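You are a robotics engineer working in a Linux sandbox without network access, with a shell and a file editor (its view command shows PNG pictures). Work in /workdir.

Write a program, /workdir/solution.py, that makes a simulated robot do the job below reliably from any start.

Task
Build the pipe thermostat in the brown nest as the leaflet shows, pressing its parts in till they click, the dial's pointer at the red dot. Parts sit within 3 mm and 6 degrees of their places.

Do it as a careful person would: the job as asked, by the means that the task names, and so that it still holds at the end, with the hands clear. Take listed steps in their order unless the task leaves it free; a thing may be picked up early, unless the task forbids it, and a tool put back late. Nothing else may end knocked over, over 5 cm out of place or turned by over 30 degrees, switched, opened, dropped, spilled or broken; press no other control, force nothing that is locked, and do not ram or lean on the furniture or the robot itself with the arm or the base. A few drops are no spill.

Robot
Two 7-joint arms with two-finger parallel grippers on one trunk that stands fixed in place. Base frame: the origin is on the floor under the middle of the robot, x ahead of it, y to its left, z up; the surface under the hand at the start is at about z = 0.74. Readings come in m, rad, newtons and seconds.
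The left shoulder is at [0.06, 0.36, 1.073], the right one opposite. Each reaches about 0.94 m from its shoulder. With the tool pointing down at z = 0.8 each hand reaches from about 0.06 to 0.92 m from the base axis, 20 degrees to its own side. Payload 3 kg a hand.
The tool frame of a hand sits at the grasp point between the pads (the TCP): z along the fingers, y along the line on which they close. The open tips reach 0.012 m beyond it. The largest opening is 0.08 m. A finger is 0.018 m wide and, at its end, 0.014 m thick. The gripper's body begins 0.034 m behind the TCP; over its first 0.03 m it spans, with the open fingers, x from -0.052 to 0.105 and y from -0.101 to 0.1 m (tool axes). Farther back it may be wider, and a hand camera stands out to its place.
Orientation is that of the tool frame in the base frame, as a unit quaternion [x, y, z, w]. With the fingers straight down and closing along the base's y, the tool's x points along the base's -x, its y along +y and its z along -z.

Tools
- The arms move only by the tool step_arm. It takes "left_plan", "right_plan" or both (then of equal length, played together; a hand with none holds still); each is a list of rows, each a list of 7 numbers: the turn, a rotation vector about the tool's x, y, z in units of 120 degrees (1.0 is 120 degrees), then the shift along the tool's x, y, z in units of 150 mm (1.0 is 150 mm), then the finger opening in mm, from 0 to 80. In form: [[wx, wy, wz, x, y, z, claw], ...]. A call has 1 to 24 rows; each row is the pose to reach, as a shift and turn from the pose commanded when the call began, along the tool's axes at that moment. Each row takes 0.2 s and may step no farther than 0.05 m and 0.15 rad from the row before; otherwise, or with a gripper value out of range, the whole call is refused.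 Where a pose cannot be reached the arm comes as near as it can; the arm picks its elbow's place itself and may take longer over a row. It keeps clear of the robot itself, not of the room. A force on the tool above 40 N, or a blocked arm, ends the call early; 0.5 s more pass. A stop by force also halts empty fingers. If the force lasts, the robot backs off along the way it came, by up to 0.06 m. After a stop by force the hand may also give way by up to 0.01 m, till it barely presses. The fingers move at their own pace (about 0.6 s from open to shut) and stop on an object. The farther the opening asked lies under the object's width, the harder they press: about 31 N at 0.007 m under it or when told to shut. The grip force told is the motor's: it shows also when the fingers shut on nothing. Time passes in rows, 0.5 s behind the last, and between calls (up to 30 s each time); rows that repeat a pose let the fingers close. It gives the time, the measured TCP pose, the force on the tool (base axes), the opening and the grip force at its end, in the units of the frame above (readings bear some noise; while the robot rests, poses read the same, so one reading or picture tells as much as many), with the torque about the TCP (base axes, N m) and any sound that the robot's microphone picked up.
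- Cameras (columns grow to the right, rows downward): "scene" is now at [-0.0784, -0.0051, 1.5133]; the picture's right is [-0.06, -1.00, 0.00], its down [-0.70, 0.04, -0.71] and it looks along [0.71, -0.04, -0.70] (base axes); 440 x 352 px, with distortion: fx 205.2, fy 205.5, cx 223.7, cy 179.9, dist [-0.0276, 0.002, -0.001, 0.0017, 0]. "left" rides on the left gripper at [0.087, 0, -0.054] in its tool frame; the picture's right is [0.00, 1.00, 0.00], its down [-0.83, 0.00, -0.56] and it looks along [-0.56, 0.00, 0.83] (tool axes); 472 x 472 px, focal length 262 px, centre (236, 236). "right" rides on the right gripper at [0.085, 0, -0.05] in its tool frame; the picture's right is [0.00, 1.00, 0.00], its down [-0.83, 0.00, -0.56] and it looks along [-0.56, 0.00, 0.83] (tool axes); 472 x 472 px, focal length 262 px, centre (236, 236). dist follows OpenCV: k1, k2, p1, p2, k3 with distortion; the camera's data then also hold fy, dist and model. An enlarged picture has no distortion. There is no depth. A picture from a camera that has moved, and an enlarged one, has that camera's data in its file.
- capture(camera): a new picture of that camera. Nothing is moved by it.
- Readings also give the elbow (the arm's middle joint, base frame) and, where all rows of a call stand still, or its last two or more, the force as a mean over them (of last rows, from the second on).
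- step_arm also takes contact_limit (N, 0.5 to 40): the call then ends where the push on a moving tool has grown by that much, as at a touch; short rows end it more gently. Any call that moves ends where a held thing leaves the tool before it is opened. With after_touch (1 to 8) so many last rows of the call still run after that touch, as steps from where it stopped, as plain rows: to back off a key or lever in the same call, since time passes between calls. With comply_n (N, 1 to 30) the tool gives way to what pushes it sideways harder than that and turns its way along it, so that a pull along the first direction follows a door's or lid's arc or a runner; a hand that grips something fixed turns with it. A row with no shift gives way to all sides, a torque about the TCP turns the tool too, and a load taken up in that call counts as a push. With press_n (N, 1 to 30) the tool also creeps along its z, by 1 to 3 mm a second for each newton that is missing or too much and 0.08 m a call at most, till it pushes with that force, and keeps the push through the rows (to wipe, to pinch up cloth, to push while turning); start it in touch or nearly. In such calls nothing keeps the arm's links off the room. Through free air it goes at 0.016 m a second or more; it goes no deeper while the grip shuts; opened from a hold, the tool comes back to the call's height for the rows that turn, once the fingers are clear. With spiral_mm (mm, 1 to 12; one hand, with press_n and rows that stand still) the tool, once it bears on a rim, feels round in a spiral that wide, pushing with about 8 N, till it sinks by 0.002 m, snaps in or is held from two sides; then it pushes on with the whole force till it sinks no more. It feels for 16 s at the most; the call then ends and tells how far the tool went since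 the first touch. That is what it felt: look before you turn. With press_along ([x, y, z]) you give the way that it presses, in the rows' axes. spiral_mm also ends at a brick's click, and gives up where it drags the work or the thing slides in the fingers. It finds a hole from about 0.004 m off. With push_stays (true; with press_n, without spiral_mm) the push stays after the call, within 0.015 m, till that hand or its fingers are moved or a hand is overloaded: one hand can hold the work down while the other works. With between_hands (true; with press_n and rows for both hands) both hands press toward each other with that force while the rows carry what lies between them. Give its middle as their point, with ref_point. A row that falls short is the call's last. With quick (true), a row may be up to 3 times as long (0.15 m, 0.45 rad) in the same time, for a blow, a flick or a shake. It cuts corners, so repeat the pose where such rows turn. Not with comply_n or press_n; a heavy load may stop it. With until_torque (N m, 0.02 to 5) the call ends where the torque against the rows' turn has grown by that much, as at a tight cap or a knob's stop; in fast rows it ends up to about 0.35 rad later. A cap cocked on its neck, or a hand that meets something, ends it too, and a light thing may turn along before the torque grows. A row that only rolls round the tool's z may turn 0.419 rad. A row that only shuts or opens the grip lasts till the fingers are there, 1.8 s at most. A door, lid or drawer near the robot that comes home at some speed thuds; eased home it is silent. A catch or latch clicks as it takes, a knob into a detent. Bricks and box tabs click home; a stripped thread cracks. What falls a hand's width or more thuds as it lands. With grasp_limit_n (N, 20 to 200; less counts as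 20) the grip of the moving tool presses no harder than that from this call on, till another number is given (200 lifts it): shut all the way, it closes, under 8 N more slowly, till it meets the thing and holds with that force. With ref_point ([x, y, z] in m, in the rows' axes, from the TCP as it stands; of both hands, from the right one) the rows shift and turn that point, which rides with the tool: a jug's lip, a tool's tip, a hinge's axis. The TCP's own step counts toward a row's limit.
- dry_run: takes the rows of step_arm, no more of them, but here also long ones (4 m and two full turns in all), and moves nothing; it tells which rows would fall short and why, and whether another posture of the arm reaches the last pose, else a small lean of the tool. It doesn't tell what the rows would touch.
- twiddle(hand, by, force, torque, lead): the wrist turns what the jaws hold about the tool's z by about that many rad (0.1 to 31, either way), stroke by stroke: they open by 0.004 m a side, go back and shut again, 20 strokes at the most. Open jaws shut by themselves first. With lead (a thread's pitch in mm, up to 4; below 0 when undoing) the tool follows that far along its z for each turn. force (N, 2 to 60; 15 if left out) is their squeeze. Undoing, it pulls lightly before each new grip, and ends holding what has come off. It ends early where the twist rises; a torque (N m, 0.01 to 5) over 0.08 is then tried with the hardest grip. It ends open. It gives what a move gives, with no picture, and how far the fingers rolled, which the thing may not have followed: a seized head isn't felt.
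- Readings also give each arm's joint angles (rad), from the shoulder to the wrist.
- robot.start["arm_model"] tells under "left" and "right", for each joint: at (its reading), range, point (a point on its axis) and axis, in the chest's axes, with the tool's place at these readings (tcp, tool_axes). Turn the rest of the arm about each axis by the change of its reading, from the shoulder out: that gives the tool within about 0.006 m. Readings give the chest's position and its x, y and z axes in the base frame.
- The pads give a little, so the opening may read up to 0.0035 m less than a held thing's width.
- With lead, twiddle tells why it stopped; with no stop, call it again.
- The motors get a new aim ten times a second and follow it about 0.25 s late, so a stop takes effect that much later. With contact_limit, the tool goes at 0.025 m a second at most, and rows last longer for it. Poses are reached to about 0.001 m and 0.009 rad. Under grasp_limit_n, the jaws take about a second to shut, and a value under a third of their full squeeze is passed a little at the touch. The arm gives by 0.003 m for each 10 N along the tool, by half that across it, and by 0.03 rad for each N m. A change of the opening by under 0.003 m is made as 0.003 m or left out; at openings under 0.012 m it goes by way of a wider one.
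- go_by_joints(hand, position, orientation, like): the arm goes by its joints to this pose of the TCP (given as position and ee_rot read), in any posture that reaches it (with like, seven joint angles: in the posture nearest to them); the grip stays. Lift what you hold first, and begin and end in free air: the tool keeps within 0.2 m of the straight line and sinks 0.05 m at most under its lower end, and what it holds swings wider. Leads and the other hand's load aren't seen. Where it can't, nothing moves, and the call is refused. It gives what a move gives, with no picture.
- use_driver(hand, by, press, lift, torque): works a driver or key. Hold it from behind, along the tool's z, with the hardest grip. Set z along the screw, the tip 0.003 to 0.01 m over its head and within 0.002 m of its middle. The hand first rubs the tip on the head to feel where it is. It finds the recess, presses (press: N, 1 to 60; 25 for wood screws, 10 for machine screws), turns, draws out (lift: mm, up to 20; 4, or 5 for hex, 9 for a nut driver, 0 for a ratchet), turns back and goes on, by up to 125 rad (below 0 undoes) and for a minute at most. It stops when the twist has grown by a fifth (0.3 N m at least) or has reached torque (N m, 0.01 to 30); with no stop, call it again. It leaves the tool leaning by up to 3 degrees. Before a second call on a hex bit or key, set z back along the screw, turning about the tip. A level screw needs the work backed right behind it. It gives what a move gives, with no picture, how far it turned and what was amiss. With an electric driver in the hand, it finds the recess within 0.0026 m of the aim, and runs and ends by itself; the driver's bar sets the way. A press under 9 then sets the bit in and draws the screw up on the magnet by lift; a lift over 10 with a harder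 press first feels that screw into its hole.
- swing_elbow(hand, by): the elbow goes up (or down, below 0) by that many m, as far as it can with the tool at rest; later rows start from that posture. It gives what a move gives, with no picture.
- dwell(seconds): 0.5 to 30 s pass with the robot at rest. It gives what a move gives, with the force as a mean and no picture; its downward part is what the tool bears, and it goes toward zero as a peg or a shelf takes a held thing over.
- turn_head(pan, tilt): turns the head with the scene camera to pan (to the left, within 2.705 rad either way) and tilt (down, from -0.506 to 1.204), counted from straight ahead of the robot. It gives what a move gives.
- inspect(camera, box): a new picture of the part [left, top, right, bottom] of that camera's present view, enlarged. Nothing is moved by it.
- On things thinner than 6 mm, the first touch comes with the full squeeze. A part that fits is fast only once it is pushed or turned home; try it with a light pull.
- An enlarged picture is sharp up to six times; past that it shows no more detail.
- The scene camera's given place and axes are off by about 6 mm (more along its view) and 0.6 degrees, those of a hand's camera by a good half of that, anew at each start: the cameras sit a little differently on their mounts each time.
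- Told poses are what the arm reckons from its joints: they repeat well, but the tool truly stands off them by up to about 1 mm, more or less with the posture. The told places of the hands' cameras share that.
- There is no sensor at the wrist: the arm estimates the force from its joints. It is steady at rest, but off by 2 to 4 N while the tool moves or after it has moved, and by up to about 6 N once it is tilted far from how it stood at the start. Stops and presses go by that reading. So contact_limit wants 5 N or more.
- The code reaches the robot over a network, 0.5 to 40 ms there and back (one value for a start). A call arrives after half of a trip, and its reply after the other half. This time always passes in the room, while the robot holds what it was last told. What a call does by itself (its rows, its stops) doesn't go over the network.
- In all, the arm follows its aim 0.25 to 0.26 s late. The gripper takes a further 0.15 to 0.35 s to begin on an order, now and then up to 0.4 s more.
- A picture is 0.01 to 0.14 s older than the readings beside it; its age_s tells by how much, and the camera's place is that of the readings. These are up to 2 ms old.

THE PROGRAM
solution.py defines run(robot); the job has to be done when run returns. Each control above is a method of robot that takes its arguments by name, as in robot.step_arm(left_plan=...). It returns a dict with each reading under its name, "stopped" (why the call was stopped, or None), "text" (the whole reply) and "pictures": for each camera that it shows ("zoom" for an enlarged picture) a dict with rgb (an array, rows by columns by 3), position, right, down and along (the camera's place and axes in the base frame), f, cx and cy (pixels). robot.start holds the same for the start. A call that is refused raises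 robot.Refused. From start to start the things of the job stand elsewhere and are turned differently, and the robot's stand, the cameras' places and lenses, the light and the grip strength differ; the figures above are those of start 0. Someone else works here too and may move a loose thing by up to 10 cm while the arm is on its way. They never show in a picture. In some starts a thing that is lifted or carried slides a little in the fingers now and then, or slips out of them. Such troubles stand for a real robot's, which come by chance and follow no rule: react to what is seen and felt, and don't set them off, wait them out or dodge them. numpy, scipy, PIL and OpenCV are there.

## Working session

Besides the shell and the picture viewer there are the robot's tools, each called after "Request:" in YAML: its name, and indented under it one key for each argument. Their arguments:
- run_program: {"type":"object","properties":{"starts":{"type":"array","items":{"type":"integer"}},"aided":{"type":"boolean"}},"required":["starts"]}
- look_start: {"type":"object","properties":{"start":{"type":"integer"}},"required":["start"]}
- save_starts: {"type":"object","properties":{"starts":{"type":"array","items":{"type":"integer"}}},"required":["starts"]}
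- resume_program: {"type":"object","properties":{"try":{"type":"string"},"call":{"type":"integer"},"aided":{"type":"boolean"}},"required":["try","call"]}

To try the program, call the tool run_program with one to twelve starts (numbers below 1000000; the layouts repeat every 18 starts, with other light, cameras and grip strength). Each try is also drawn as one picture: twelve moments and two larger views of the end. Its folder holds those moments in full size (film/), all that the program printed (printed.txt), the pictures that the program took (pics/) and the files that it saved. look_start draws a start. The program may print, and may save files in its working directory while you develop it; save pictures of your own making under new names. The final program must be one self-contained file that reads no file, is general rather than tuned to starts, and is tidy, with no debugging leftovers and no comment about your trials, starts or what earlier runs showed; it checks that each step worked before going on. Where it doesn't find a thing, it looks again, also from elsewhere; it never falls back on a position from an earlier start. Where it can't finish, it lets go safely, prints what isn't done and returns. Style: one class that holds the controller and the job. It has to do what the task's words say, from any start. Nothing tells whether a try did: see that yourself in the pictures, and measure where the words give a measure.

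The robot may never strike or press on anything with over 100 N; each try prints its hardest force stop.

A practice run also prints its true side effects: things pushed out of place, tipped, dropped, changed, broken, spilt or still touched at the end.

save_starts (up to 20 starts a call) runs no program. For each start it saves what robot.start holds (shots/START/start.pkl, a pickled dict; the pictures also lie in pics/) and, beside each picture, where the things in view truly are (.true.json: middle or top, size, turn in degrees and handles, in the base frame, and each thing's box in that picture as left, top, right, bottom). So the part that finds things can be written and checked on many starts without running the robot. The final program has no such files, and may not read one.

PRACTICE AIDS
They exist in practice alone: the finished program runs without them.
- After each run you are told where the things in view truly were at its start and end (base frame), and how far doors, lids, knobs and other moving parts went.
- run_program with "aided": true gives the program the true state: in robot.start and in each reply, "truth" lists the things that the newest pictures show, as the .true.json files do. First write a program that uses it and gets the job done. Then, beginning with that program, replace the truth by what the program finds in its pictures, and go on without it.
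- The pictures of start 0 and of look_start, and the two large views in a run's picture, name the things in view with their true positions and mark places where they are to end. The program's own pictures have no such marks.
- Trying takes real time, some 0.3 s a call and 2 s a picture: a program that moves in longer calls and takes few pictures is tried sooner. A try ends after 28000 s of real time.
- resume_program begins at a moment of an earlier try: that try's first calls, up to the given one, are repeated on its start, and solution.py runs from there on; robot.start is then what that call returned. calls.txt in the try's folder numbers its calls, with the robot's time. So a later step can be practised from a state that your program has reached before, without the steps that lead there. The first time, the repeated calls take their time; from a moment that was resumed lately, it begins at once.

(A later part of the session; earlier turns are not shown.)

```bash
cd /workdir; cat src/d_arm.py src/e_world.py
```

```text
    # --------------------------------------------------------------------------- kinematics

    def forward(self, hand, joints):
        """Tool poses, joint points and joint axes for rows of joint angles."""
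        model = self.robot.start["arm_model"][hand]
        chest = np.array(self.robot.start["chest position"])
        turn, shift = np.tile(np.eye(3), (len(joints), 1, 1)), np.zeros((len(joints), 3))
        points, axes = [], []
        for k, (point, axis) in enumerate(zip(np.array(model["point"]) + chest, unit(np.array(model["axis"])))):
            points.append(turn @ point + shift)
            axes.append(turn @ axis)
            turn = turn @ Rotation.from_rotvec(np.outer(joints[:, k] - model["at"][k], axis)).as_matrix()
            shift = points[-1] - turn @ point
        tools = np.tile(np.eye(4), (len(joints), 1, 1))
        tools[:, :3, :3] = turn @ Rotation.from_matrix(np.transpose(model["tool_axes"])).as_matrix()
        tools[:, :3, 3] = turn @ (model["tcp"] + chest) + shift
        return tools, np.stack(points, 1), np.stack(axes, 1)

    def postures(self, hand, tools, room):
        """Joint angles with the elbow upright for each tool pose, and whether each joint has so much room there."""
        tools = np.reshape(tools, (-1, 4, 4))
        limits = np.array(self.robot.start["arm_model"][hand]["range"])
        limits[3, 0], limits[4], limits[5, 0] = STRETCHED, (-1.8, 1.8), 0.05  # keep off the singular postures
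        side = 1 if hand == "right" else -1
        bearing = np.arctan2(*(tools[:, :2, 3] - self.shoulder[hand]).T[::-1])
        joints = np.tile([0, 0.8, 0, 1.5, 0, 0.9, 0], (len(tools), 1))
        joints[:, 0] = side * bearing
        joints[:, 6] = side * (bearing - np.arctan2(-tools[:, 0, 1], tools[:, 1, 1]))
        for _ in range(22):
            now, points, axes = self.forward(hand, joints)
            askew = Rotation.from_matrix(tools[:, :3, :3] @ now[:, :3, :3].transpose(0, 2, 1)).as_rotvec()
            miss = np.c_[tools[:, :3, 3] - now[:, :3, 3], 0.3 * askew]
            slope = np.concatenate([np.cross(axes, now[:, None, :3, 3] - points), 0.3 * axes], 2)
            slope[:, 2] = 0
            change = np.linalg.solve(slope @ slope.transpose(0, 2, 1) + 1e-4 * np.eye(7), slope @ miss[..., None])[..., 0]
            joints += change * 0.4 / np.maximum(np.abs(change).max(1, keepdims=True), 0.4)
            joints[:, 3] = np.maximum(joints[:, 3], STRETCHED + 0.05)
        joints[:, 6] = (joints[:, 6] - limits[6].mean() + np.pi) % (2 * np.pi) + limits[6].mean() - np.pi
        inside = ((joints > limits[:, 0] + room) & (joints < limits[:, 1] - room)).all(1)
        return joints, inside & (np.linalg.norm(miss, axis=1) < 0.5 * MM)

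    # ------------------------------------------------------------------------------- moving

    def tool(self, hand):
        """The measured pose of a hand's tool."""
        return pose(self.state[hand + "_position"], Rotation.from_quat(self.state[hand + "_ee_rot"]).as_matrix())

    def joints(self, hand):
        return np.array(self.state[hand + "_joint angles"])

    def width(self, hand):
        return self.state[hand + "_gripper_width"]

    def holding(self):
        """Whether the pads are as far apart as the picked part is wide."""
        return self.load is not None and abs(self.width(self.load.hand) - self.load.width) < 3 * MM

    def play(self, hand, targets, **options):
        """Moves the tool through up to 24 poses; tells whether it got to the last."""
        rows = []
        for target in targets:
            step = twist(inverse(self.aim[hand]) @ target)
            rows.append([*(step[3:] / (120 * DEG)), *(step[:3] / 0.15), self.opening[hand] / MM])
        reply = self.robot.step_arm(**{hand + "_plan": np.array(rows).tolist()}, **options)
        self.state.update(reply)
        self.clicked |= "snap" in str(reply.get("heard")) or "click" in str(reply.get("heard"))
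        drifted = "press_n" in options or "comply_n" in options
        arrived = not reply["stopped"] and "out of reach" not in reply["text"]
        self.aim[hand] = targets[-1] if arrived and not drifted else self.tool(hand)
        return arrived

    def slide(self, hand, target, pace, **options):
        """Moves the tool along a straight line, by pace a row at most."""
        while True:
            start = self.aim[hand]
            step = twist(inverse(start) @ target)
            count = int(max(np.linalg.norm(step[:3]) / pace, np.linalg.norm(step[3:]) / 0.08)) + 1
            parts = np.arange(1, min(count, 24) + 1) / count
            if not self.play(hand, [start @ pose(step[:3] * k, step[3:] * k) for k in parts], **options):
                return False
            if parts[-1] == 1:
                return True

    def lower(self, hand, target, pace=0.004, limit=8):
        """Feels its way down to a pose, trying a touch twice; gives the height at which the tool ends."""
        if not self.slide(hand, target, pace, contact_limit=limit) and (self.load is None or self.holding()):
            self.slide(hand, target, pace, contact_limit=limit)
        return self.tool(hand)[2, 3] - target[2, 3]

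    def lift(self, hand, height=HOVER):
        return self.slide(hand, backed(self.aim[hand], height), 0.008)

    def push(self, hand, force, rows, **options):
        """Presses straight down with a force."""
        self.play(hand, [self.aim[hand]] * rows, press_n=force, press_along=(-self.aim[hand][2, :3]).tolist(), **options)

    def ease(self, hand):
        """Takes the push off the tool by aiming it where it stands."""
        if not self.swing(hand, self.tool(hand), self.joints(hand)):
            self.push(hand, 1, 10, comply_n=3)

    def set_fingers(self, hand, opening):
        if opening != self.opening[hand]:
            self.opening[hand] = opening
            self.play(hand, [self.aim[hand]] * 5)

    def swing(self, hand, target, joints):
        """One move by the joints; tells whether the tool arrived."""
        try:
            reply = self.robot.go_by_joints(hand=hand, position=target[:3, 3].tolist(), like=joints.tolist(),
                                            orientation=Rotation.from_matrix(target[:3, :3]).as_quat().tolist())
        except self.robot.Refused:
            self.state["stopped"] = None
            return False
        self.state.update(reply)
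        arrived = not reply["stopped"] and np.linalg.norm(self.tool(hand)[:3, 3] - target[:3, 3]) < 3 * MM
        self.aim[hand] = target if arrived else self.tool(hand)
        return arrived

    # ----------------------------------------------------------------------------- pictures

    def as_view(self, hand, picture):
        """A picture with the pose that the camera has on the tool."""
        return Record(rgb=np.ascontiguousarray(picture["rgb"]), pose=self.tool(hand) @ self.lens[hand].on_tool,
                      f=picture["f"], centre=np.array([picture["cx"], picture["cy"]]) - 0.5, tint=self.lens[hand].tint)

    def capture(self, hand):
        return self.as_view(hand, self.robot.capture(camera=hand)["pictures"][hand])

    def photograph(self, hand, point, radius):
        """An enlarged picture of the ball round a point."""
        lens = self.lens[hand]
        view = Record(pose=self.tool(hand) @ lens.on_tool, f=lens.f, centre=lens.centre)
        half = int(np.clip(lens.f * radius / moved(inverse(view.pose), point)[2], lens.size / 12, lens.size / 2))
        u, v = np.clip(project(view, point), half, lens.size - half).astype(int)
        reply = self.robot.inspect(camera=hand, box=[int(k) for k in (u - half, v - half, u + half, v + half)])
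        return self.as_view(hand, reply["pictures"]["zoom"])
    # ------------------------------------------------------------------------ keeping clear

    def things(self, without=None):
        """Shapes and poses of all that is known to stand on the bench."""
        return [(known.form, known.place) for known in (self.nest, self.leaflet, *self.parts)
                if known.place is not None and known is not without]

    def fingers(self, hand):
        return finger_shape(self.width(hand)), self.tool(hand)

    def chart(self, without=None):
        """Draws the map of heights, and widens it by the room that each part of the robot needs."""
        heights = np.full(MAP_SIZE, TABLE_Z, np.float32)
        solids = [moved(place, body.corners) for form, place in self.things(without) for body in form.bodies]
        for corners in sorted(solids, key=lambda solid: solid[:, 2].max()):
            outline = cv2.convexHull(np.stack(cells(corners)[::-1], -1))
            cv2.fillConvexPoly(heights, outline, float(corners[:, 2].max()))
        heights = np.maximum(heights, np.float32(TABLE_Z + self.clutter_height) * (self.ground == CLUTTER))
        self.wall = 0.54 if self.nest.place is None else self.nest.place[1, 3] + WALL_FROM_NEST
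        heights[:, cells(Y * self.wall)[1]:] = 2.0
        self.heights = Record(plain=heights, fine=widened(heights, 1) + 0.8 * MM, coarse=widened(heights, 5) + 2.5 * MM,
                              transit=widened(heights, 14) + 12 * MM,
                              arm=cv2.dilate(heights, np.ones((111, 111), np.uint8)) + 0.06)

    @staticmethod
    def above(heights, tools, points):
        """For each tool pose, whether all of its points are over these heights."""
        free = np.zeros(len(tools), bool)
        for k in range(0, len(tools), 2000):
            at = carried(tools[k:k + 2000].astype(np.float32), points.astype(np.float32))
            free[k:k + 2000] = (at[..., 2] > heights[cells(at)]).all(1)
        return free

    def hand_clear(self, tools, points):
        free = self.above(self.heights.coarse, tools, points.coarse)
        free[free] = self.above(self.heights.fine, tools[free], points.fine)
        return free

    def arm_clear(self, hand, joints):
        tools, points, _ = self.forward(hand, joints)
        elbow, wrist, flange = points[:, 3], points[:, 4], points[:, 6]
        links = np.stack([elbow, (elbow + wrist) / 2, wrist, flange, flange - 0.11 * tools[:, :3, 2]], 1)
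        return (links[..., 2] > self.heights.arm[cells(links)]).all(1) & (links[:, :3, 1].max(1) < self.wall - 0.125)

    def route(self, hand, target, rise, back):
        """Stops and postures of a way that rises and draws back by so much, or None if it is not clear."""
        ends = (self.aim[hand], target)
        stops = [pose([*(back * unit(self.shoulder[hand] - end[:2, 3])), rise]) @ end for end in ends if rise] + [target]
        joints, reachable = self.postures(hand, stops, room=0.06)
        legs = list(zip([self.joints(hand), *joints], joints))
        path = np.vstack([np.linspace(a, b, 3 + int(np.abs(b - a).max() / 0.025)) for a, b in legs])
        tools = self.forward(hand, path)[0]
        points = hand_points(self.width(hand) / MM, 0)
        if self.load is not None and self.load.hand == hand:
            points.fine = np.vstack([points.fine, moved(self.load.pose, self.load.part.form.points[::4])])
        at_end = np.min([np.abs(tools - end)[:, :3].max((1, 2)) for end in ends], axis=0) < 0.04
        roomy = self.above(self.heights.transit, tools, np.vstack([points.fine, points.coarse]))
        if not (reachable[-1] and ((roomy | at_end & self.hand_clear(tools, points)) & self.arm_clear(hand, path)).all()):
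            return None
        route = []
        for (a, b), stop in zip(legs, stops):
            between = np.linspace(a, b, 2 + int(np.abs(b - a).max() / 2.4))[1:]
            route += zip([*self.forward(hand, between)[0][:-1], stop], between)
        return route

    def travel(self, hand, target):
        """Takes the tool to a pose through free air, by the lowest way that is clear; tells whether it got there."""
        for rise, back in ((0, 0), (0.03, 0), (0.03, 0.04), (0.06, 0.08), (0.1, 0.14), (0.16, 0.22)):
            route = self.route(hand, target, rise, back)
            if route is not None:
                if all(self.swing(hand, stop, posture) for stop, posture in route):
                    return True
                if self.state["stopped"]:
                    break
        return False

    def park(self, hand):
        parked = pose([0.4, self.shoulder[hand][1], 1.0]) @ upright()
        if not np.allclose(self.aim[hand], parked, atol=0.02):
            self.travel(hand, parked)

    def use(self, hand):
        """Gets the other hand out of the way."""
        self.park(HANDS[1 - HANDS.index(hand)])

    def go_to(self, hand, x, y, z, yaw):
        """Takes a hand to a place from which its camera looks over the bench."""
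        self.use(hand)
        return self.travel(hand, pose([x, y, z]) @ upright(yaw * DEG, 5 * DEG))
```

```bash
cd /workdir; cat src/f_survey.py src/g_plan.py
```

```text
    # ----------------------------------------------------------------------- finding things

    def calibrate(self, hand):
        """Finds how the camera truly sits from how it sees the open pads; tells whether they showed clearly."""
        self.set_fingers(hand, 0.08)
        form, tool = self.fingers(hand)
        view = self.capture(hand)
        guesses = [self.search(form, [pose(view.pose[:3, 2] * (depth + k) * MM) @ tool for k in (-2, 0, 2)], view, 0.014)[0]
                   for depth in range(-18, 19, 6)]
        views = [self.photograph(hand, moved(tool, [0, side * 0.045, 0.003]), 0.03) for side in SIDES]
        found = max((self.fit(form, guess, views, tool[:3, :3], [0.006] * 3 + [0.008] * 3, prior=tool,
                              reaches=(2.5, 2.5, 1.5, 1.5, 1, 1, 0.6, 0.4, 0.3)) for guess in guesses),
                    key=lambda item: item.support)
        if found.support > 0.7:
            self.lens[hand].on_tool = inverse(found.place) @ view.pose
        return found.support > 0.7

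    def recognise(self, sought, view, where, radius, others, enough=1.0):
        """The best fit of a thing that lies on the bench within radius of a point."""
        best = Record(place=None, support=0.0)
        for turn in sought.rests if sought.near is None else sought.falls:
            if best.support > enough:
                break
            yaws = np.arange(0, 360 / len(sought.alike) if abs(turn[2, 2]) > 0.9 else 360, 10) * DEG
            places = [resting(sought.form, turn, where, yaw) for yaw in yaws]
            for place in self.search(sought.form, places, view, radius, others, keep=3):
                found = self.fit(sought.form, place, [view], np.eye(3), LYING, others)
                if found.seen > 20 and found.support > best.support:
                    best = found
        return best

    def find_leaflet(self, view, others):
        form, turn = self.leaflet.form, self.leaflet.rests[0]
        spread = (0.05, 0.05, 0.002, 0.002, 0.002, 0.1)
        places = [resting(form, turn, (1.0, 0.05), yaw * DEG) for yaw in range(-36, 37, 2)]
        fits = [self.fit(form, place @ pose(Y * aside), [view], np.eye(3), spread, others, (16, 12, 8, 5, 3))
                for place in self.search(form, places, view, 0.16, others, keep=2) for aside in np.arange(-3, 4) * 0.02]
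        found = max(fits, key=lambda item: item.support ** 2 * item.seen, default=None)
        if found and found.support > 0.5:
            self.leaflet.place = found.place

    def front_edge(self, view):
        """How far ahead the bench begins: where the dark floor gives way to it."""
        xs = np.arange(0.48, 0.64, 0.002)
        grid = np.stack(np.meshgrid(xs, view.pose[1, 3] + np.linspace(-0.12, 0.12, 49), TABLE_Z), -1)[:, :, 0]
        light = np.median(tones(sampled(view, grid))[..., 0], axis=0)
        return xs[np.argmax(light[2:] - light[:-2]) + 1]

    def label_side(self, view, place):
        """The nest's pose, turned so that its label is on its own -y side."""
        strip = np.array([(x, -42, 10) for x in range(-30, 31)]) * MM
        ways = [place, place @ pose(turn=Z * np.pi)]
        return max(ways, key=lambda way: sampled(view, moved(way, strip)[None])[..., 2].mean())

    def name_blob(self, hand, view, blob, shade, hidden):
        """Looks closely at a patch that is not the bench; tells whether it showed a thing that was missing."""
        where, radius = extent(on_level(view, np.argwhere(blob)[:, ::-1], TABLE_Z + 0.01))
        cell = (moved(inverse(view.pose), where)[2] / view.f) ** 2
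        likely = []
        for sought in (self.nest, *self.parts):
            size = np.sort(sought.form.high - sought.form.low)
            own = shades(TONES[sought.form.body_colours[0]] - TONES[0])
            if (sought.place is None or sought.support < 0.8) and (shade[blob] == own).sum() * cell > 0.3 * size[0] * size[1] \
                    and 0.55 * sought.form.radius < radius < sought.form.radius + 0.06:
                likely.append(sought)
        if not likely or where[0] > FARTHEST:
            return False
        zoom = self.photograph(hand, where, radius + 0.015)
        others = [self.fingers(hand), *self.things()]
        fits = []
        for sought in sorted(likely, key=lambda item: abs(item.form.radius - radius)):
            leeway = max(radius - 0.7 * sought.form.radius, 0) + 0.008
            fits.append((sought, self.recognise(sought, zoom, where, leeway, others, 0.75 if sought.near is None else 0.9)))
            if fits[-1][1].support > 0.75:
                break
        sought, found = max(fits, key=lambda pair: pair[1].support)
        if found.support < max(0.55 if sought.near is None else 0.72, 0 if sought.place is None else sought.support + 0.05):
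            return False
        covered = silhouette([(sought.form, found.place)], view)
        if hidden[covered].mean() > 0.06 or (shade[covered] > 0).mean() < 0.45:
            return False
        sought.place = self.label_side(zoom, found.place) if sought is self.nest else found.place
        sought.support = found.support
        return True

    def scan(self, hand):
        """Takes a wide picture; names what it shows, and notes which cells of the bench are bare."""
        view = self.capture(hand)
        fingers = self.fingers(hand)
        size = self.lens[hand].size
        hidden = silhouette([fingers], view, 5) | ~np.pad(np.ones((size - 30, size - 8), bool), ((4, 26), (4, 4)))
        ground = on_level(view, np.moveaxis(np.mgrid[:size, :size][::-1], 0, -1), TABLE_Z)
        tone = tones(cv2.GaussianBlur(view.rgb, (0, 0), 0.6))
        table = np.median(tone[~hidden & (np.abs(ground[..., 0] - 0.72) < 0.12) & (np.abs(ground[..., 1]) < 0.5)], axis=0)
        self.lens[hand].tint = table - TONES[0]
        shade = shades(tone - table)
        bare = (shade == 0) & ~hidden
        if self.front is None:
            self.front = self.front_edge(view)
        bench = (ground[..., 0] > self.front + 0.005) & (ground[..., 0] < 1.05) & (np.abs(ground[..., 1]) < 0.75)
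        if self.leaflet.place is None:
            self.find_leaflet(view, [fingers])
        for part in self.parts:
            if part.place is not None and not part.home:
                covered = silhouette([(part.form, part.place)], view)
                if (covered & bare).sum() > 0.7 * covered.sum():
                    part.place = None
        tried = hidden | ~bench
        while blobs := patches(~bare & ~tried & ~silhouette(self.things(), view, 2)):
            if not self.name_blob(hand, view, blobs[0], shade, hidden):
                tried |= blobs[0]
                self.strays.append(extent(on_level(view, np.argwhere(blobs[0])[:, ::-1], TABLE_Z + 0.01)))
        known = silhouette(self.things(), view, 3)
        odd = cv2.morphologyEx((~bare & ~known & ~hidden).astype(np.uint8), cv2.MORPH_OPEN, np.ones((2, 2))) > 0
        verdict = np.select([hidden | ~bench, known, odd], [UNSEEN, BEHIND, CLUTTER], BARE).astype(np.uint8)
        pixels = project(view, np.insert(map_grid(), 2, TABLE_Z, axis=-1)).astype(np.float32)
        verdict = cv2.remap(verdict, pixels, None, cv2.INTER_NEAREST)
        fresh = (verdict != UNSEEN) & ((verdict != BEHIND) | (self.ground != BARE))
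        self.ground[fresh] = verdict[fresh]
        self.chart()

    def survey(self, wanted, near=None):
        """Looks over the whole bench, or near a point; from other places too while a wanted thing is missing."""
        outlooks = OUTLOOKS if near is None else sorted(OUTLOOKS, key=lambda outlook: (
            outlook not in OUTLOOKS[:3], abs(outlook[2] - near[1])))
        self.strays = []
        for k, (hand, *spot) in enumerate(outlooks):
            if k >= (3 if near is None else 1) and all(sought.place is not None for sought in wanted):
                break
            if self.go_to(hand, *spot):
                self.set_fingers(hand, 0.014)
                self.scan(hand)
                if near is not None and wanted[0].place is None and abs(spot[1] - self.nest.place[1, 3]) < 0.2:
                    self.strays += self.spots_in_nest(hand, wanted[0])
            if near is not None and k in (1, len(outlooks) - 1) and wanted[0].place is None:
                self.hunt(wanted[0], near)
        return all(sought.place is not None for sought in wanted)

    # ---------------------------------------------------------------------- parts that fell

    def spots_in_nest(self, hand, part):
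        """The largest patches of a part's colours that the known things in and round the nest don't explain."""
        view = self.likeness(self.photograph(hand, moved(self.nest.place, [0, 0, 0.02]), 0.11), self.things())
        new = view.gain[part.form.body_colours[:2]].max(0) > 0.8
        return [extent(on_level(view, np.argwhere(patch)[:, ::-1], TABLE_Z + 0.025)) for patch in patches(new)[:3]]

    def views_round(self, where, radius):
        """Up to three close pictures of a spot from different sides."""
        hand, views = "left" if where[1] > 0.05 else "right", []
        self.use(hand)
        for yaw in (0, 75, -75, 40, -40, 120, -120):
            if len(views) < 3 and self.travel(hand, pose(where) @ upright(yaw * DEG, -8 * DEG) @ pose(-Z * 0.14)):
                views.append(self.photograph(hand, where, radius))
        return views

    def fallen_guesses(self, part, coarse_views, where, radius):
        """Unlike poses within radius of a point in which a part's colours explain the views best."""
        form, pitch = part.form, part.form.radius / 8

        def ranked(places, shifts):
            return sorted((self.overlap(form, place, coarse_views, shifts) for place in places), key=lambda fit: -fit.gain)

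        wide = lattice(*[int(radius / pitch / 2) + 1] * 2, int(0.015 / pitch) + 1) * 2 * pitch + Z * 0.015
        where = moved(ranked(tumbles(form, where)[::67], wide)[0].place, form.centre)
        axes = slice(2 if part is self.dial or len(part.alike) > 2 else 0, 3)
        guesses = []
        fits = ranked(tumbles(form, where), lattice(2, 2, 2) * pitch)
        for fit in fits:
            if len(guesses) < 24 and fit.gain > 0.6 * fits[0].gain \
                    and all(np.abs(fit.place - guess)[:3, axes].max() > 0.45 for guess in guesses):
                guesses.append(fit.place)
        nudges = [pose(form.centre, turn) @ pose(-form.centre) for turn in lattice(1, 1, 1) * 7 * DEG]
        return [ranked(guess @ nudges, lattice(2, 2, 2) * pitch / 2)[0].place for guess in guesses]

    def fit_fallen(self, part, views, where, radius):
        """The best fit of a part that lies any way within radius of a point, and is not inside another thing."""
        form, others = part.form, self.things(without=part)
        coarse_views = [self.likeness(view, others) for view in views]
        best = Record(evidence=0.0)
        for guess in [self.seat(part), *self.fallen_guesses(part, coarse_views, where, radius)]:
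            found = self.fit(form, guess, views, np.eye(3), FALLEN, others, (form.radius / MM / 10, 2.5, 1.5, 1))
            found = self.refit(part, found.place, views, np.eye(3), FALLEN, others, (1.5, 1, 0.8, 0.5, 0.5))
            points = moved(found.place, form.points)
            sunk = [depth_in(body, moved(inverse(place), points)).max() for other, place in others for body in other.bodies]
            found.gain = self.overlap(form, found.place, coarse_views, np.zeros((1, 3))).gain
            found.sunk = max(TABLE_Z - points[:, 2].min(), *sunk)
            if hasattr(self, 'DBG'): self.DBG.append(found)
            if found.sunk < 4.4 * MM and found.evidence > best.evidence:
                best = found
        return best

    def hunt(self, part, near):
        """Looks for a part that lies any way, on the bench or in the nest, at the spots where something new shows."""
        spots = [spot for spot in self.strays if spot[0][0] < FARTHEST and np.linalg.norm(spot[0][:2] - near[:2]) < 0.3]
        spots.sort(key=lambda spot: np.linalg.norm(spot[0][:2] - near[:2]) + abs(spot[1] - part.form.radius))
        spots.insert(2, (moved(self.seat(part), part.form.centre), part.form.radius))
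        fits = []
        while spots and len(fits) < 3 and not any(fit.evidence and fit.support > 0.6 for fit in fits):
            where, radius = spots[0]
            leeway = min(abs(radius - 0.8 * part.form.radius) + 0.012, 0.07)
            spots = [spot for spot in spots if np.linalg.norm(spot[0][:2] - where[:2]) > 0.7 * leeway]
            views = self.views_round(where, part.form.radius + leeway)
            if views:
                fits.append(self.fit_fallen(part, views, where, leeway))
        best = max(fits, key=lambda fit: fit.evidence, default=None)
        if best and best.evidence and best.support > 0.4:
            part.place, part.support = best.place, best.support
            own = np.linalg.norm(map_grid() - moved(part.place, part.form.middle)[:2], axis=-1) < part.form.radius + 0.04
            self.ground[own & (self.ground == CLUTTER)] = BEHIND
    # ----------------------------------------------------------------------------- planning

    def seat(self, part):
        return (self.nest.place if self.frame is None else self.frame) @ part.seat

    def efforts(self, tools, points, manner):
        """For each hand, what it costs to work at each tool pose; infinite where it can't."""
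        costs = np.full((len(HANDS), len(tools)), np.inf)
        tilt = np.arctan2(tools[:, 2, 0], -tools[:, 2, 2])
        chosen = np.flatnonzero((np.abs(tools[:, 2, 1]) < manner.lean) & (tilt > -40 * DEG) & (tilt < manner.tilt))
        chosen = chosen[self.hand_clear(tools[chosen], points)]
        if not len(chosen):
            return costs
        cramped = ~self.above(self.heights.coarse, tools[chosen], np.vstack([points.fine, points.coarse + Z * 0.002]))
        shallow = ~self.above(self.heights.fine + 2.5 * MM, tools[chosen], points.fine)
        awkward = manner.care * (tilt[chosen] ** 2 + 4 * tools[chosen, 2, 1] ** 2 + 0.15 * shallow) + 0.1 * cramped
        rounded = np.round(tools[chosen] / [0.02, 0.02, 0.02, 0.012])
        _, first, back = np.unique(rounded, axis=0, return_index=True, return_inverse=True)
        for k, hand in enumerate(HANDS):
            joints, reachable = self.postures(hand, tools[chosen[first]], room=0.1)
            strain = 2 * np.maximum(1 - joints[:, 3], 0) ** 2 + np.maximum(0.5 - joints[:, 5], 0)
            strain[~(reachable & self.arm_clear(hand, joints))] = np.inf
            costs[k, chosen] = strain[back] + awkward
        return costs

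    def free_spots(self, part):
        """A few bare spots of the bench with room for a part."""
        empty = (self.heights.plain < TABLE_Z + MM).astype(np.uint8)
        room = cv2.distanceTransform(empty, cv2.DIST_L2, 5) * MM
        bare = cv2.distanceTransform(empty & (self.ground == BARE), cv2.DIST_L2, 5) * MM
        grid = map_grid()
        merit = np.where(bare > part.form.radius + 0.025, np.minimum(room, 0.12), -np.inf)
        best = [(merit - 0.4 * np.linalg.norm(grid - (self.front + 0.08, y), axis=-1)).argmax() for y in (-0.2, 0, 0.2)]
        return [grid.reshape(-1, 2)[k] for k in set(best) if np.isfinite(merit.flat[k])]

    @staticmethod
    def bench_places(part, rests, spots):
        """The poses in which a part can be set down on these spots."""
        return [resting(part.form, turn, spot, yaw * DEG) for spot in spots for turn in rests
                for yaw in range(0, 360 // len(part.alike) if abs(turn[2, 2]) > 0.99 else 360, 30)]

    def grip_costs(self, grips, alike, places, manner):
        """Costs by place, by turn of a part's symmetry, by hand and by grip."""
        costs = []
        for group in grips:
            tools = np.array(places)[:, None, None] @ alike[:, None] @ group.poses
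            efforts = self.efforts(tools.reshape(-1, 4, 4), group.points, manner)
            costs.append(efforts.reshape(len(HANDS), *tools.shape[:3]) + group.costs / 2)
        return np.concatenate(costs, -1).transpose(1, 2, 0, 3)

    @staticmethod
    def cheapest(grips, alike, source, costs, places, remaining):
        """The move with the least cost of taking a part, leaving it at one of the places, and going on from there."""
        total = source + (costs + remaining[:, None, None]).min(0)
        if not np.isfinite(total).any():
            return None
        turn, hand, index = np.unravel_index(total.argmin(), total.shape)
        group, number = [(group, number) for group in grips for number in range(len(group.poses))][index]
        group.costs[number] += 0.5  # so that a move which leads nowhere is not tried for ever
        return Record(hand=HANDS[hand], width=group.width, opening=group.opening, points=group.points,
                      grip=alike[turn] @ group.poses[number], cost=total.min(), rough=False,
                      ends=[Record(place=place, remaining=remaining[k]) for k, place in enumerate(places)
                            if np.isfinite(costs[k, hand, index] + remaining[k])])

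    def plan(self, part, direct=True):
        """The move that begins the cheapest way to the seat, which may (or must) lead over the bench."""
        self.chart(without=part)
        places = [self.seat(part)]
        source = self.grip_costs(part.grips, part.alike, [part.place], TAKING)[0]
        costs = self.grip_costs(part.grips, part.alike, places, SEATING).min(1)
        costs[costs > 2.5] = np.inf
        if not np.isfinite(source).any():
            return self.rough_plan(part)
        roundabout = not direct or (source.min(0) + costs[0]).min() > 1
        spare = self.bench_places(part, part.rests, self.free_spots(part)) if roundabout else []
        if spare:
            costs = np.vstack([costs, self.grip_costs(part.grips, part.alike, spare, LEAVING).min(1)])
        remaining = np.r_[0, np.full(len(spare), np.inf)]
        for _ in range(3):
            onward = (costs + remaining[:, None, None]).min(0)
            remaining[1:] = 1 + (costs[1:] + onward).min((1, 2))
        remaining[0] = 0 if direct else np.inf
        return self.cheapest(part.grips, part.alike, source, costs, places + spare, remaining) or self.rough_plan(part)

    def rough_plan(self, part):
        """A move that pinches a part any way that it can and sets it down in the open, tipped up if it fell over."""
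        form, turn, alike, spots = part.form, part.place[:3, :3], part.alike[:1], self.free_spots(part)
        top = form.middle + turn[2] * max(((form.corners - form.middle) @ turn[2]).max() - 0.012, 0)
        tips = np.array([0, -60, 60, -75, 75, -90, 90, -115, 115]) * DEG
        level = turn[:, np.abs(turn[2]).argmin()]
        moves = []
        for angle in np.arctan2(level[1], level[0]) + np.arange(12) * 15 * DEG:
            axis = turn.T @ [np.cos(angle), np.sin(angle), 0]
            along, aside = (form.corners - top) @ axis, np.cross(axis, turn[2])
            middle = top + axis * (along.min() + along.max()) / 2
            if np.ptp(along) > 0.07 or not spots:
                continue
            shifts = (0, -0.03, 0.03) if np.ptp(form.corners @ aside) > 0.09 else (0,)
            grips = grips_of(form, [(axis, np.ptp(along) / MM, (middle + shift * aside) / MM, range(1, 10, 2),
                                     20 * np.ptp(along) + 10 * abs(shift)) for shift in shifts], 4)
            places = np.array(self.bench_places(part, turn @ Rotation.from_rotvec(np.outer(tips, axis)).as_matrix(), spots))
            source = self.grip_costs(grips, alike, [part.place], LEAVING)[0]
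            if np.isfinite(source).any():
                costs = self.grip_costs(grips, alike, places, TIPPING)[:, 0]
                remaining = 1 + 2 * np.arccos(places[:, 2, 2].clip(-1, 1)) + 1.6 * np.abs(places[:, 2, 1])
                moves.append(self.cheapest(grips, alike, source, costs, places, remaining))
        move = min(filter(None, moves), key=lambda move: move.cost, default=None)
        if move is not None:
            move.rough = True
        return move

    def leaving(self, place, loose):
        """The tool's pose that leaves the held part at a place; loose, the part may settle a little by itself."""
        load = self.load
        planned, exact = place @ load.move.grip, place @ inverse(load.pose)
        if not loose or not close(planned, exact, 6 * MM, 7 * DEG):
            return exact
        return raised(planned, max(TABLE_Z - moved(planned @ load.pose, load.part.form.corners)[:, 2].min(), 0))

    def load_efforts(self, places, loose):
        """What it costs to bring the held part to each place, given how it sits in the hand."""
        load, tools = self.load, []
        for place, slack in zip(places, loose):
            planned, tool = place @ load.move.grip, self.leaving(place, slack)
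            tools.append(planned if close(planned, tool, 1.5 * MM, 2 * DEG) else raised(tool, 0.5 * MM))
        return self.efforts(np.array(tools), load.move.points, TIPPING if load.move.rough else CARRYING)[HANDS.index(load.hand)]

    def destination(self):
        """Where the held part goes next: as planned, or else to any free place on the bench."""
        part, move = self.load.part, self.load.move
        self.chart()
        rests = [self.load.origin[:3, :3]] if move.rough else part.rests
        spare = [Record(place=place, remaining=2 - place[2, 2])
                 for place in self.bench_places(part, rests, self.free_spots(part))]
        for ends in (move.ends, spare):
            ends = [Record(place=end.place @ turn, remaining=end.remaining)
                    for end in ends for turn in part.alike[:1 if move.rough else None]]
            remaining = np.array([end.remaining for end in ends])
            costs = self.load_efforts([end.place for end in ends], remaining > 0) + remaining if ends else []
            if np.isfinite(costs).any():
                return ends[np.argmin(costs)]
        return None

    def hemmed_in(self, part):
        """Whether no hand could take a part from where it lies, once the parts before it are built in."""
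        if part.place is None or np.linalg.norm(part.place[:2, 3] - self.nest.place[:2, 3]) > 0.2:
            return False
        count = [other is part for other in self.parts].index(True)
        places = [other.place for other in self.parts]
        for other in self.parts[:count]:
            other.place = self.seat(other)
        self.chart(without=part)
        for other, place in zip(self.parts, places):
            other.place = place
        return not np.isfinite(self.grip_costs(part.grips, part.alike, [part.place], LEAVING)).any()
```

```bash
cd /workdir; cat src/h_job.py; ls dev; cat dev/build.py
```

```text
    # ------------------------------------------------------------------------ close looks

    def refit(self, part, place, views, axes, spread, others, reaches=(2.5, 1.5, 0.8, 0.5, 0.5)):
        """Fits a part near a pose; the round dial is also tried turned, for where its pointer shows."""
        found = self.fit(part.form, place, views, axes, spread, others, reaches)
        if part is self.dial:
            spins = [self.fit(part.form, found.place @ pose(turn=Z * yaw * DEG), views, found.place[:3, :3], SPUN, others,
                              (1.2, 0.6)) for yaw in range(0, 360, 8)]
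            spun = self.fit(part.form, max(spins, key=lambda fit: fit.support).place, views, axes, spread, others, reaches)
            if spun.support > found.support + 0.04:
                return spun
        return found

    def look_again(self, hand, part):
        """Refits a loose part from close by; tells whether it lies about as it was thought to."""
        where = moved(part.place, part.form.middle)
        view = self.photograph(hand, where, part.form.radius + 0.015)
        others = [self.fingers(hand), *self.things(without=part)]
        found = same = self.refit(part, part.place, [view], np.eye(3), LYING, others, (4, 2.5, 1.5, 0.8, 0.5, 0.5))
        if same.support < 0.8:
            other = self.recognise(part, view, where, 0.015, others)
            found = other if other.support > max(same.support + 0.05, min(part.support, 0.78)) else same
        if part is self.grommet:
            other = self.fit(part.form, found.place @ OVERTURNED, [view], np.eye(3), LYING, others, (1.2, 0.8, 0.5, 0.5))
            found = other if other.support > found.support + 0.04 else found
        unmoved = close(part.place, found.place, 6 * MM, 6 * DEG)
        part.place = found.place if found.support > min(0.55, 0.7 * part.support) else None
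        part.support = found.support
        return part.place is not None and unmoved

    def refit_load(self):
        """Finds how the held part sits between the pads, where it may have slid; tells whether it showed."""
        if not self.holding() or self.load.move.rough:
            return False
        load = self.load
        form, tool = load.part.form, self.tool(load.hand)
        view = self.photograph(load.hand, moved(tool @ load.pose, form.middle), form.radius + 0.015)
        others = [self.fingers(load.hand), *self.things()]
        still = self.fit(form, tool @ load.pose, [view], tool[:3, :3], HELD, others, (0.8, 0.6, 0.5, 0.5))
        found = max(still, self.fit(form, tool @ load.pose, [view], tool[:3, :3], HELD, others),
                    key=lambda fit: fit.evidence + 12 * (fit is still))
        for doubt, gain, *grid in SLIDES:
            if found.support < doubt * load.support:
                slides = [tool @ pose([x * MM, 0, z * MM], Y * turn * DEG) @ load.pose for x, z, turn in product(*grid)]
                slides.sort(key=lambda slide: -self.fit(form, slide, [view], tool[:3, :3], SLID, others, (3,)).support)
                slid = max((self.fit(form, slide, [view], tool[:3, :3], SLID, others, (4, 2.5, 1.5, 0.8, 0.5, 0.5))
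                            for slide in slides[:18]), key=lambda fit: fit.support)
                if slid.support > max(found.support + gain, 0.55) and slid.evidence > found.evidence + 12:
                    found = slid
        shows = found.support > (0.3 if found is still else 0.45)
        if shows:
            load.pose, load.support = inverse(tool) @ found.place, found.support
        return shows

    def refit_work(self, hand):
        """Finds the nest from close by, and the shell or cover that sits in it; tells whether the nest showed."""
        nest, base, cover = self.nest, self.base, self.cover
        view = self.photograph(hand, moved(nest.place, [0, 0, 0.02]), 0.08)
        near = [self.fingers(hand)] + ([(self.load.part.form, self.tool(hand) @ self.load.pose)] if self.load else [])
        found = self.fit(nest.form, nest.place, [view], np.eye(3), FIXED, near + self.things(without=nest),
                         (4, 2.5, 1.5, 0.8, 0.5, 0.4))
        if found.support < 0.4:
            return False
        nest.place = found.place
        self.move_frame(nest.place)
        if base.home:
            shell = cover if cover.home else base
            found = self.fit(shell.form, shell.place, [view], np.eye(3), NESTED, near + self.things(without=shell),
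                             (1.2, 0.8, 0.5, 0.4))
            self.move_frame(found.place @ inverse(shell.seat))
        return True

    def move_frame(self, frame):
        self.frame = frame
        for part in self.parts:
            if part.home:
                part.place = self.seat(part)

    def lodged(self, part):
        """The turn of its symmetry with which a part sits about in its seat, or None."""
        return next((turn for turn in part.alike if part.place is not None
                     and close(self.seat(part) @ turn, part.place, 3.5 * MM, (180 if part.clicked else 10) * DEG)), None)

    def check(self, hand, part):
        """Looks at a part that was pressed in; it is home if it clicked and sits right."""
        self.refit_work(hand)
        seat = self.seat(part)
        view = self.photograph(hand, moved(seat, part.form.middle), part.form.radius + 0.01)
        found = self.refit(part, seat, [view], np.eye(3), SEATED, [self.fingers(hand), *self.things(without=part)])
        shows = found.support > 0.35
        right = close(seat, found.place, 2.5 * MM, (2.5 if part is self.dial else 4) * DEG)
        part.place, part.near, part.support = found.place if shows else None, seat[:3, 3], found.support
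        part.home = (part.clicked or part.presses > 3 or part is self.base) and right if shows else part.clicked
        self.move_frame(self.frame)

    # ----------------------------------------------------------------------------- handling

    def grasp(self, part, move):
        """Closes the fingers on a part; tells whether they hold it, and otherwise leaves them clear of it."""
        hand = move.hand
        part.near = moved(part.place, part.form.middle)
        self.chart()
        self.use(hand)
        self.set_fingers(hand, move.opening)
        height = headroom(part.form, part.place, part.place @ move.grip)
        if not self.travel(hand, backed(part.place @ move.grip, height)) or not self.look_again(hand, part):
            return False
        origin, part.place = part.place, None
        target = origin @ move.grip
        if self.slide(hand, backed(target, height - 0.015), 0.005) and self.lower(hand, target) < 2.5 * MM:
            self.set_fingers(hand, 0)
            if self.width(hand) > move.width + 3 * MM and not move.rough:
                self.set_fingers(hand, move.opening)
                self.slide(hand, raised(self.aim[hand], 1.3 * MM), 0.002)
                self.set_fingers(hand, 0)
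            if self.width(hand) > 6 * MM and (move.rough or abs(self.width(hand) - move.width) < 3 * MM):
                self.load = Record(hand=hand, part=part, move=move, origin=origin, pose=inverse(move.grip),
                                   width=self.width(hand), support=0.95)
                return True
            self.set_fingers(hand, move.opening)
        self.lift(hand, height)
        return False

    def let_go(self):
        """Opens the fingers and draws the hand away; first backward, where a tipped part may topple toward it."""
        load, hand, self.load = self.load, self.load.hand, None
        self.ease(hand)
        self.set_fingers(hand, max(load.move.opening, min(load.width + 0.008, 0.08)))
        tool = self.aim[hand]
        height = headroom(load.part.form, tool @ load.pose, tool)
        if load.move.rough and tool[2, 2] > -0.6:
            self.slide(hand, raised(tool @ pose(-Z * 1.5 * load.part.form.radius), 0.03), 0.005, contact_limit=8)
        self.lift(hand, height)

    def put_down(self, place):
        """Sets the held part on the bench, if the way there is clear."""
        load, hand, part = self.load, self.load.hand, self.load.part
        if not self.travel(hand, raised(self.leaving(place, True), HOVER)):
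            return
        seen = self.refit_load()
        if not self.holding() or not np.isfinite(self.load_efforts([place], [True])[0]):
            return
        target = self.leaving(place, True)
        if self.lower(hand, raised(target, 0.008)) < 2 * MM and self.holding():
            self.lower(hand, raised(target, -MM), 0.002, 6)
        if not self.holding():
            return
        if self.tool(hand)[2, 3] - target[2, 3] < (0.007 if seen else 0.025):
            part.near = moved(target @ load.pose, part.form.middle)
            part.place, part.support = pose((part.near - moved(place, part.form.middle)) * (1, 1, 0)) @ place, 0.9
            self.let_go()
            part.place = part.place if seen else None
        else:
            cv2.circle(self.ground, [int(k) for k in cells(place[:3, 3])[::-1]], 30, CLUTTER, -1)
            self.lift(hand)

    def press_home(self, place):
        """Feeds the held part into its seat and presses it; tells whether it went all the way."""
        load, hand, part = self.load, self.load.hand, self.load.part

        def short():
            return self.holding() and (self.tool(hand) @ load.pose)[2, 3] - place[2, 3] > 3.2 * MM

        self.clicked = False
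        self.slide(hand, raised(place @ inverse(load.pose), -2 * MM), 0.0015, contact_limit=6)
        if short():
            self.push(hand, 7, 8, comply_n=2)
        if short():
            self.refit_load()
        if short():
            self.push(hand, 10, 4, spiral_mm=3)
        if self.holding() and not short():
            self.push(hand, 10 if part is self.base else 28, 12, comply_n=3)
            if not self.clicked and part is not self.base:
                self.push(hand, 30, 8, comply_n=3)
                self.play(hand, [raised(self.aim[hand], -k * MM) for k in (1, 2, 3, 3)])
        part.clicked |= self.clicked
        if part.clicked or self.holding() and not short():
            part.presses += 1
            return True
        self.ease(hand)
        return False

    def insert(self, place):
        """Takes the held part to its seat and leaves it there, if it goes in."""
        load, hand, part = self.load, self.load.hand, self.load.part
        turn = inverse(self.seat(part)) @ place
        if not self.travel(hand, raised(place @ inverse(load.pose), HOVER)):
            return
        for height in (LOW, ENTRY):
            ready = self.refit_load() and self.refit_work(hand)
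            place = self.seat(part) @ turn
            if not (ready and np.isfinite(self.load_efforts([place], [False])[0])
                    and self.lower(hand, raised(place @ inverse(load.pose), height), 0.003) < 2 * MM):
                break
        else:
            if self.press_home(place):
                part.place = place
                self.let_go()
                self.check(hand, part)
                return
        if self.holding():
            self.lift(hand)

    def adjust(self, part, move):
        """Takes hold of a part that is in its seat, without lifting it, turns it right and presses it if need be."""
        place = self.seat(part) @ self.lodged(part)
        if self.grasp(part, move):
            origin, hand = self.load.origin, move.hand
            turn = Z * np.clip(twist(place @ inverse(origin))[5], -0.5, 0.5)
            self.slide(hand, pose(origin[:3, 3], turn) @ pose(-origin[:3, 3]) @ self.aim[hand], 0.002)
            if not part.clicked:
                self.press_home(place)
            part.place = place
            self.let_go()
            self.check(hand, part)

    def carry(self, part, move):
        """Picks a part and leaves it in its seat or on the bench, unless it gets away."""
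        if not self.grasp(part, move):
            return
        part.clicked = False
        self.lift(move.hand)
        for attempt in range(6):
            self.refit_load()
            move.ends = move.ends if attempt < 3 else []
            end = self.destination() if self.holding() else None
            if end is None:
                break
            (self.put_down if end.remaining else self.insert)(end.place)
        if self.holding():
            self.set_aside()
        if self.load is not None:
            self.note_loss()

    def set_aside(self):
        """Lowers a part that fits nowhere, as it hangs, till it or the hand touches the bench, and lets it go."""
        hand, part = self.load.hand, self.load.part
        for spot in [*self.free_spots(part), part.near[:2]]:
            if not self.holding() or self.travel(hand, pose([*spot, TABLE_Z + 0.09], self.aim[hand][:3, :3])):
                break
        if self.holding():
            self.lower(hand, raised(self.aim[hand], TABLE_Z - self.aim[hand][2, 3]), 0.003, 6)
            part.near = self.tool(hand)[:3, 3]
            self.let_go()

    def note_loss(self):
        """The part has left the fingers: it is somewhere below, and it may have moved its neighbours."""
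        load, self.load = self.load, None
        load.part.near = self.tool(load.hand)[:3, 3]
        self.lift(load.hand)
        for other in self.parts:
            if not other.home and other.place is not None and np.linalg.norm(other.place[:2, 3] - load.part.near[:2]) < 0.13:
                other.near, other.place = other.place[:3, 3], None

    # ------------------------------------------------------------------------------ the job

    def shift(self, part):
        """Moves a part to a free place on the bench; tells whether there was a way to try."""
        move = self.plan(part, direct=False)
        if move is not None:
            self.carry(part, move)
        return move is not None

    def make_room(self, part):
        """Clears away the nearest loose neighbour of a part that no hand can get at, or else looks anew."""
        neighbours = [(np.linalg.norm(other.place[:2, 3] - part.place[:2, 3]), k) for k, other in enumerate(self.parts)
                      if other is not part and other.place is not None and not other.home]
        if not any(distance < 0.15 and self.shift(self.parts[k]) for distance, k in sorted(neighbours)):
            self.clutter_height /= 2
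            part.near, part.place = part.place[:3, 3], None

    def install(self, part):
        """Gets one part into its seat; tells whether it is there."""
        for other in self.parts:
            for _ in range(2):
                if not other.home and other is not part and self.hemmed_in(other):
                    self.shift(other)
        for _ in range(16):
            if part.place is None and not self.survey([part], self.nest.place[:3, 3] if part.near is None else part.near):
                return False
            lodged = part is not self.base and self.lodged(part) is not None
            afresh = lodged and part.presses == 2 and not part.clicked
            move = self.plan(part, direct=not afresh)
            if move is None:
                self.make_room(part)
            elif lodged and not afresh:
                self.adjust(part, move)
            else:
                self.carry(part, move)
            if part.home:
                return True
        return False

    def build(self):
        for hand in HANDS:
            for outlook in [None] + [outlook for outlook in OUTLOOKS if outlook[0] == hand]:
                if (outlook is None or self.go_to(*outlook)) and self.calibrate(hand):
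                    break
        self.survey([self.nest, self.leaflet, *self.parts])
        finished = self.nest.place is not None and all(self.install(part) for part in self.parts)
        self.chart()
        for hand in HANDS:
            self.park(hand)
        if finished:
            print("The thermostat is built.")
        else:
            print("Not done; not in place:", ", ".join(part.name for part in self.parts if not part.home))
all.pkl
build.py
dims.pkl
dims.py
drops.py
ed.py
exp1.py
exp2.py
exp3.py
exp4.py
exp5.py
exp6.py
fit_all.py
fit_pad.py
init.pkl
init.py
inject.py
lg.sh
lib.py
mounts.pkl
orth.py
p1.py
p10.py
p2.py
p3.py
p4.py
p5.py
p6.py
p7.py
p8.py
p9.py
padfit.py
padfit2.py
pm.py
pm2.py
proxy.py
pv.py
rect.py
resume.py
show.py
show2.py
sumr.py
t_block.py
t_block2.py
t_cal.py
t_cal2.py
t_cal3.py
t_col.py
t_cov.py
t_far.py
t_flip.py
t_grips.py
t_hunt.py
t_hunt_all.py
t_ik.py
t_leaf.py
t_narrow.py
t_none.py
t_plan.py
t_rough.py
t_rough2.py
t_scan.py
t_slid.py
t_trav.py
t_trav2.py
import sys,os
W='/workdir/'
names=sorted(f for f in os.listdir(W+'src') if f.endswith('.py'))
out=''
for n in names:
    out+=('\n\n' if n=='b_init.py' else '\n' if n>'b_init.py' else '')+open(W+'src/'+n).read()
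for e in sys.argv[1:]:
    if e=='final': out+='\n\ndef run(robot):\n    ThermostatBuilder(robot).build()\n'
    else: out+=open(W+'dev/'+e+'.py').read()
compile(out,'s','exec'); open(W+'solution.py','w').write(out); print(len(out.split('\n')),'lines')
```

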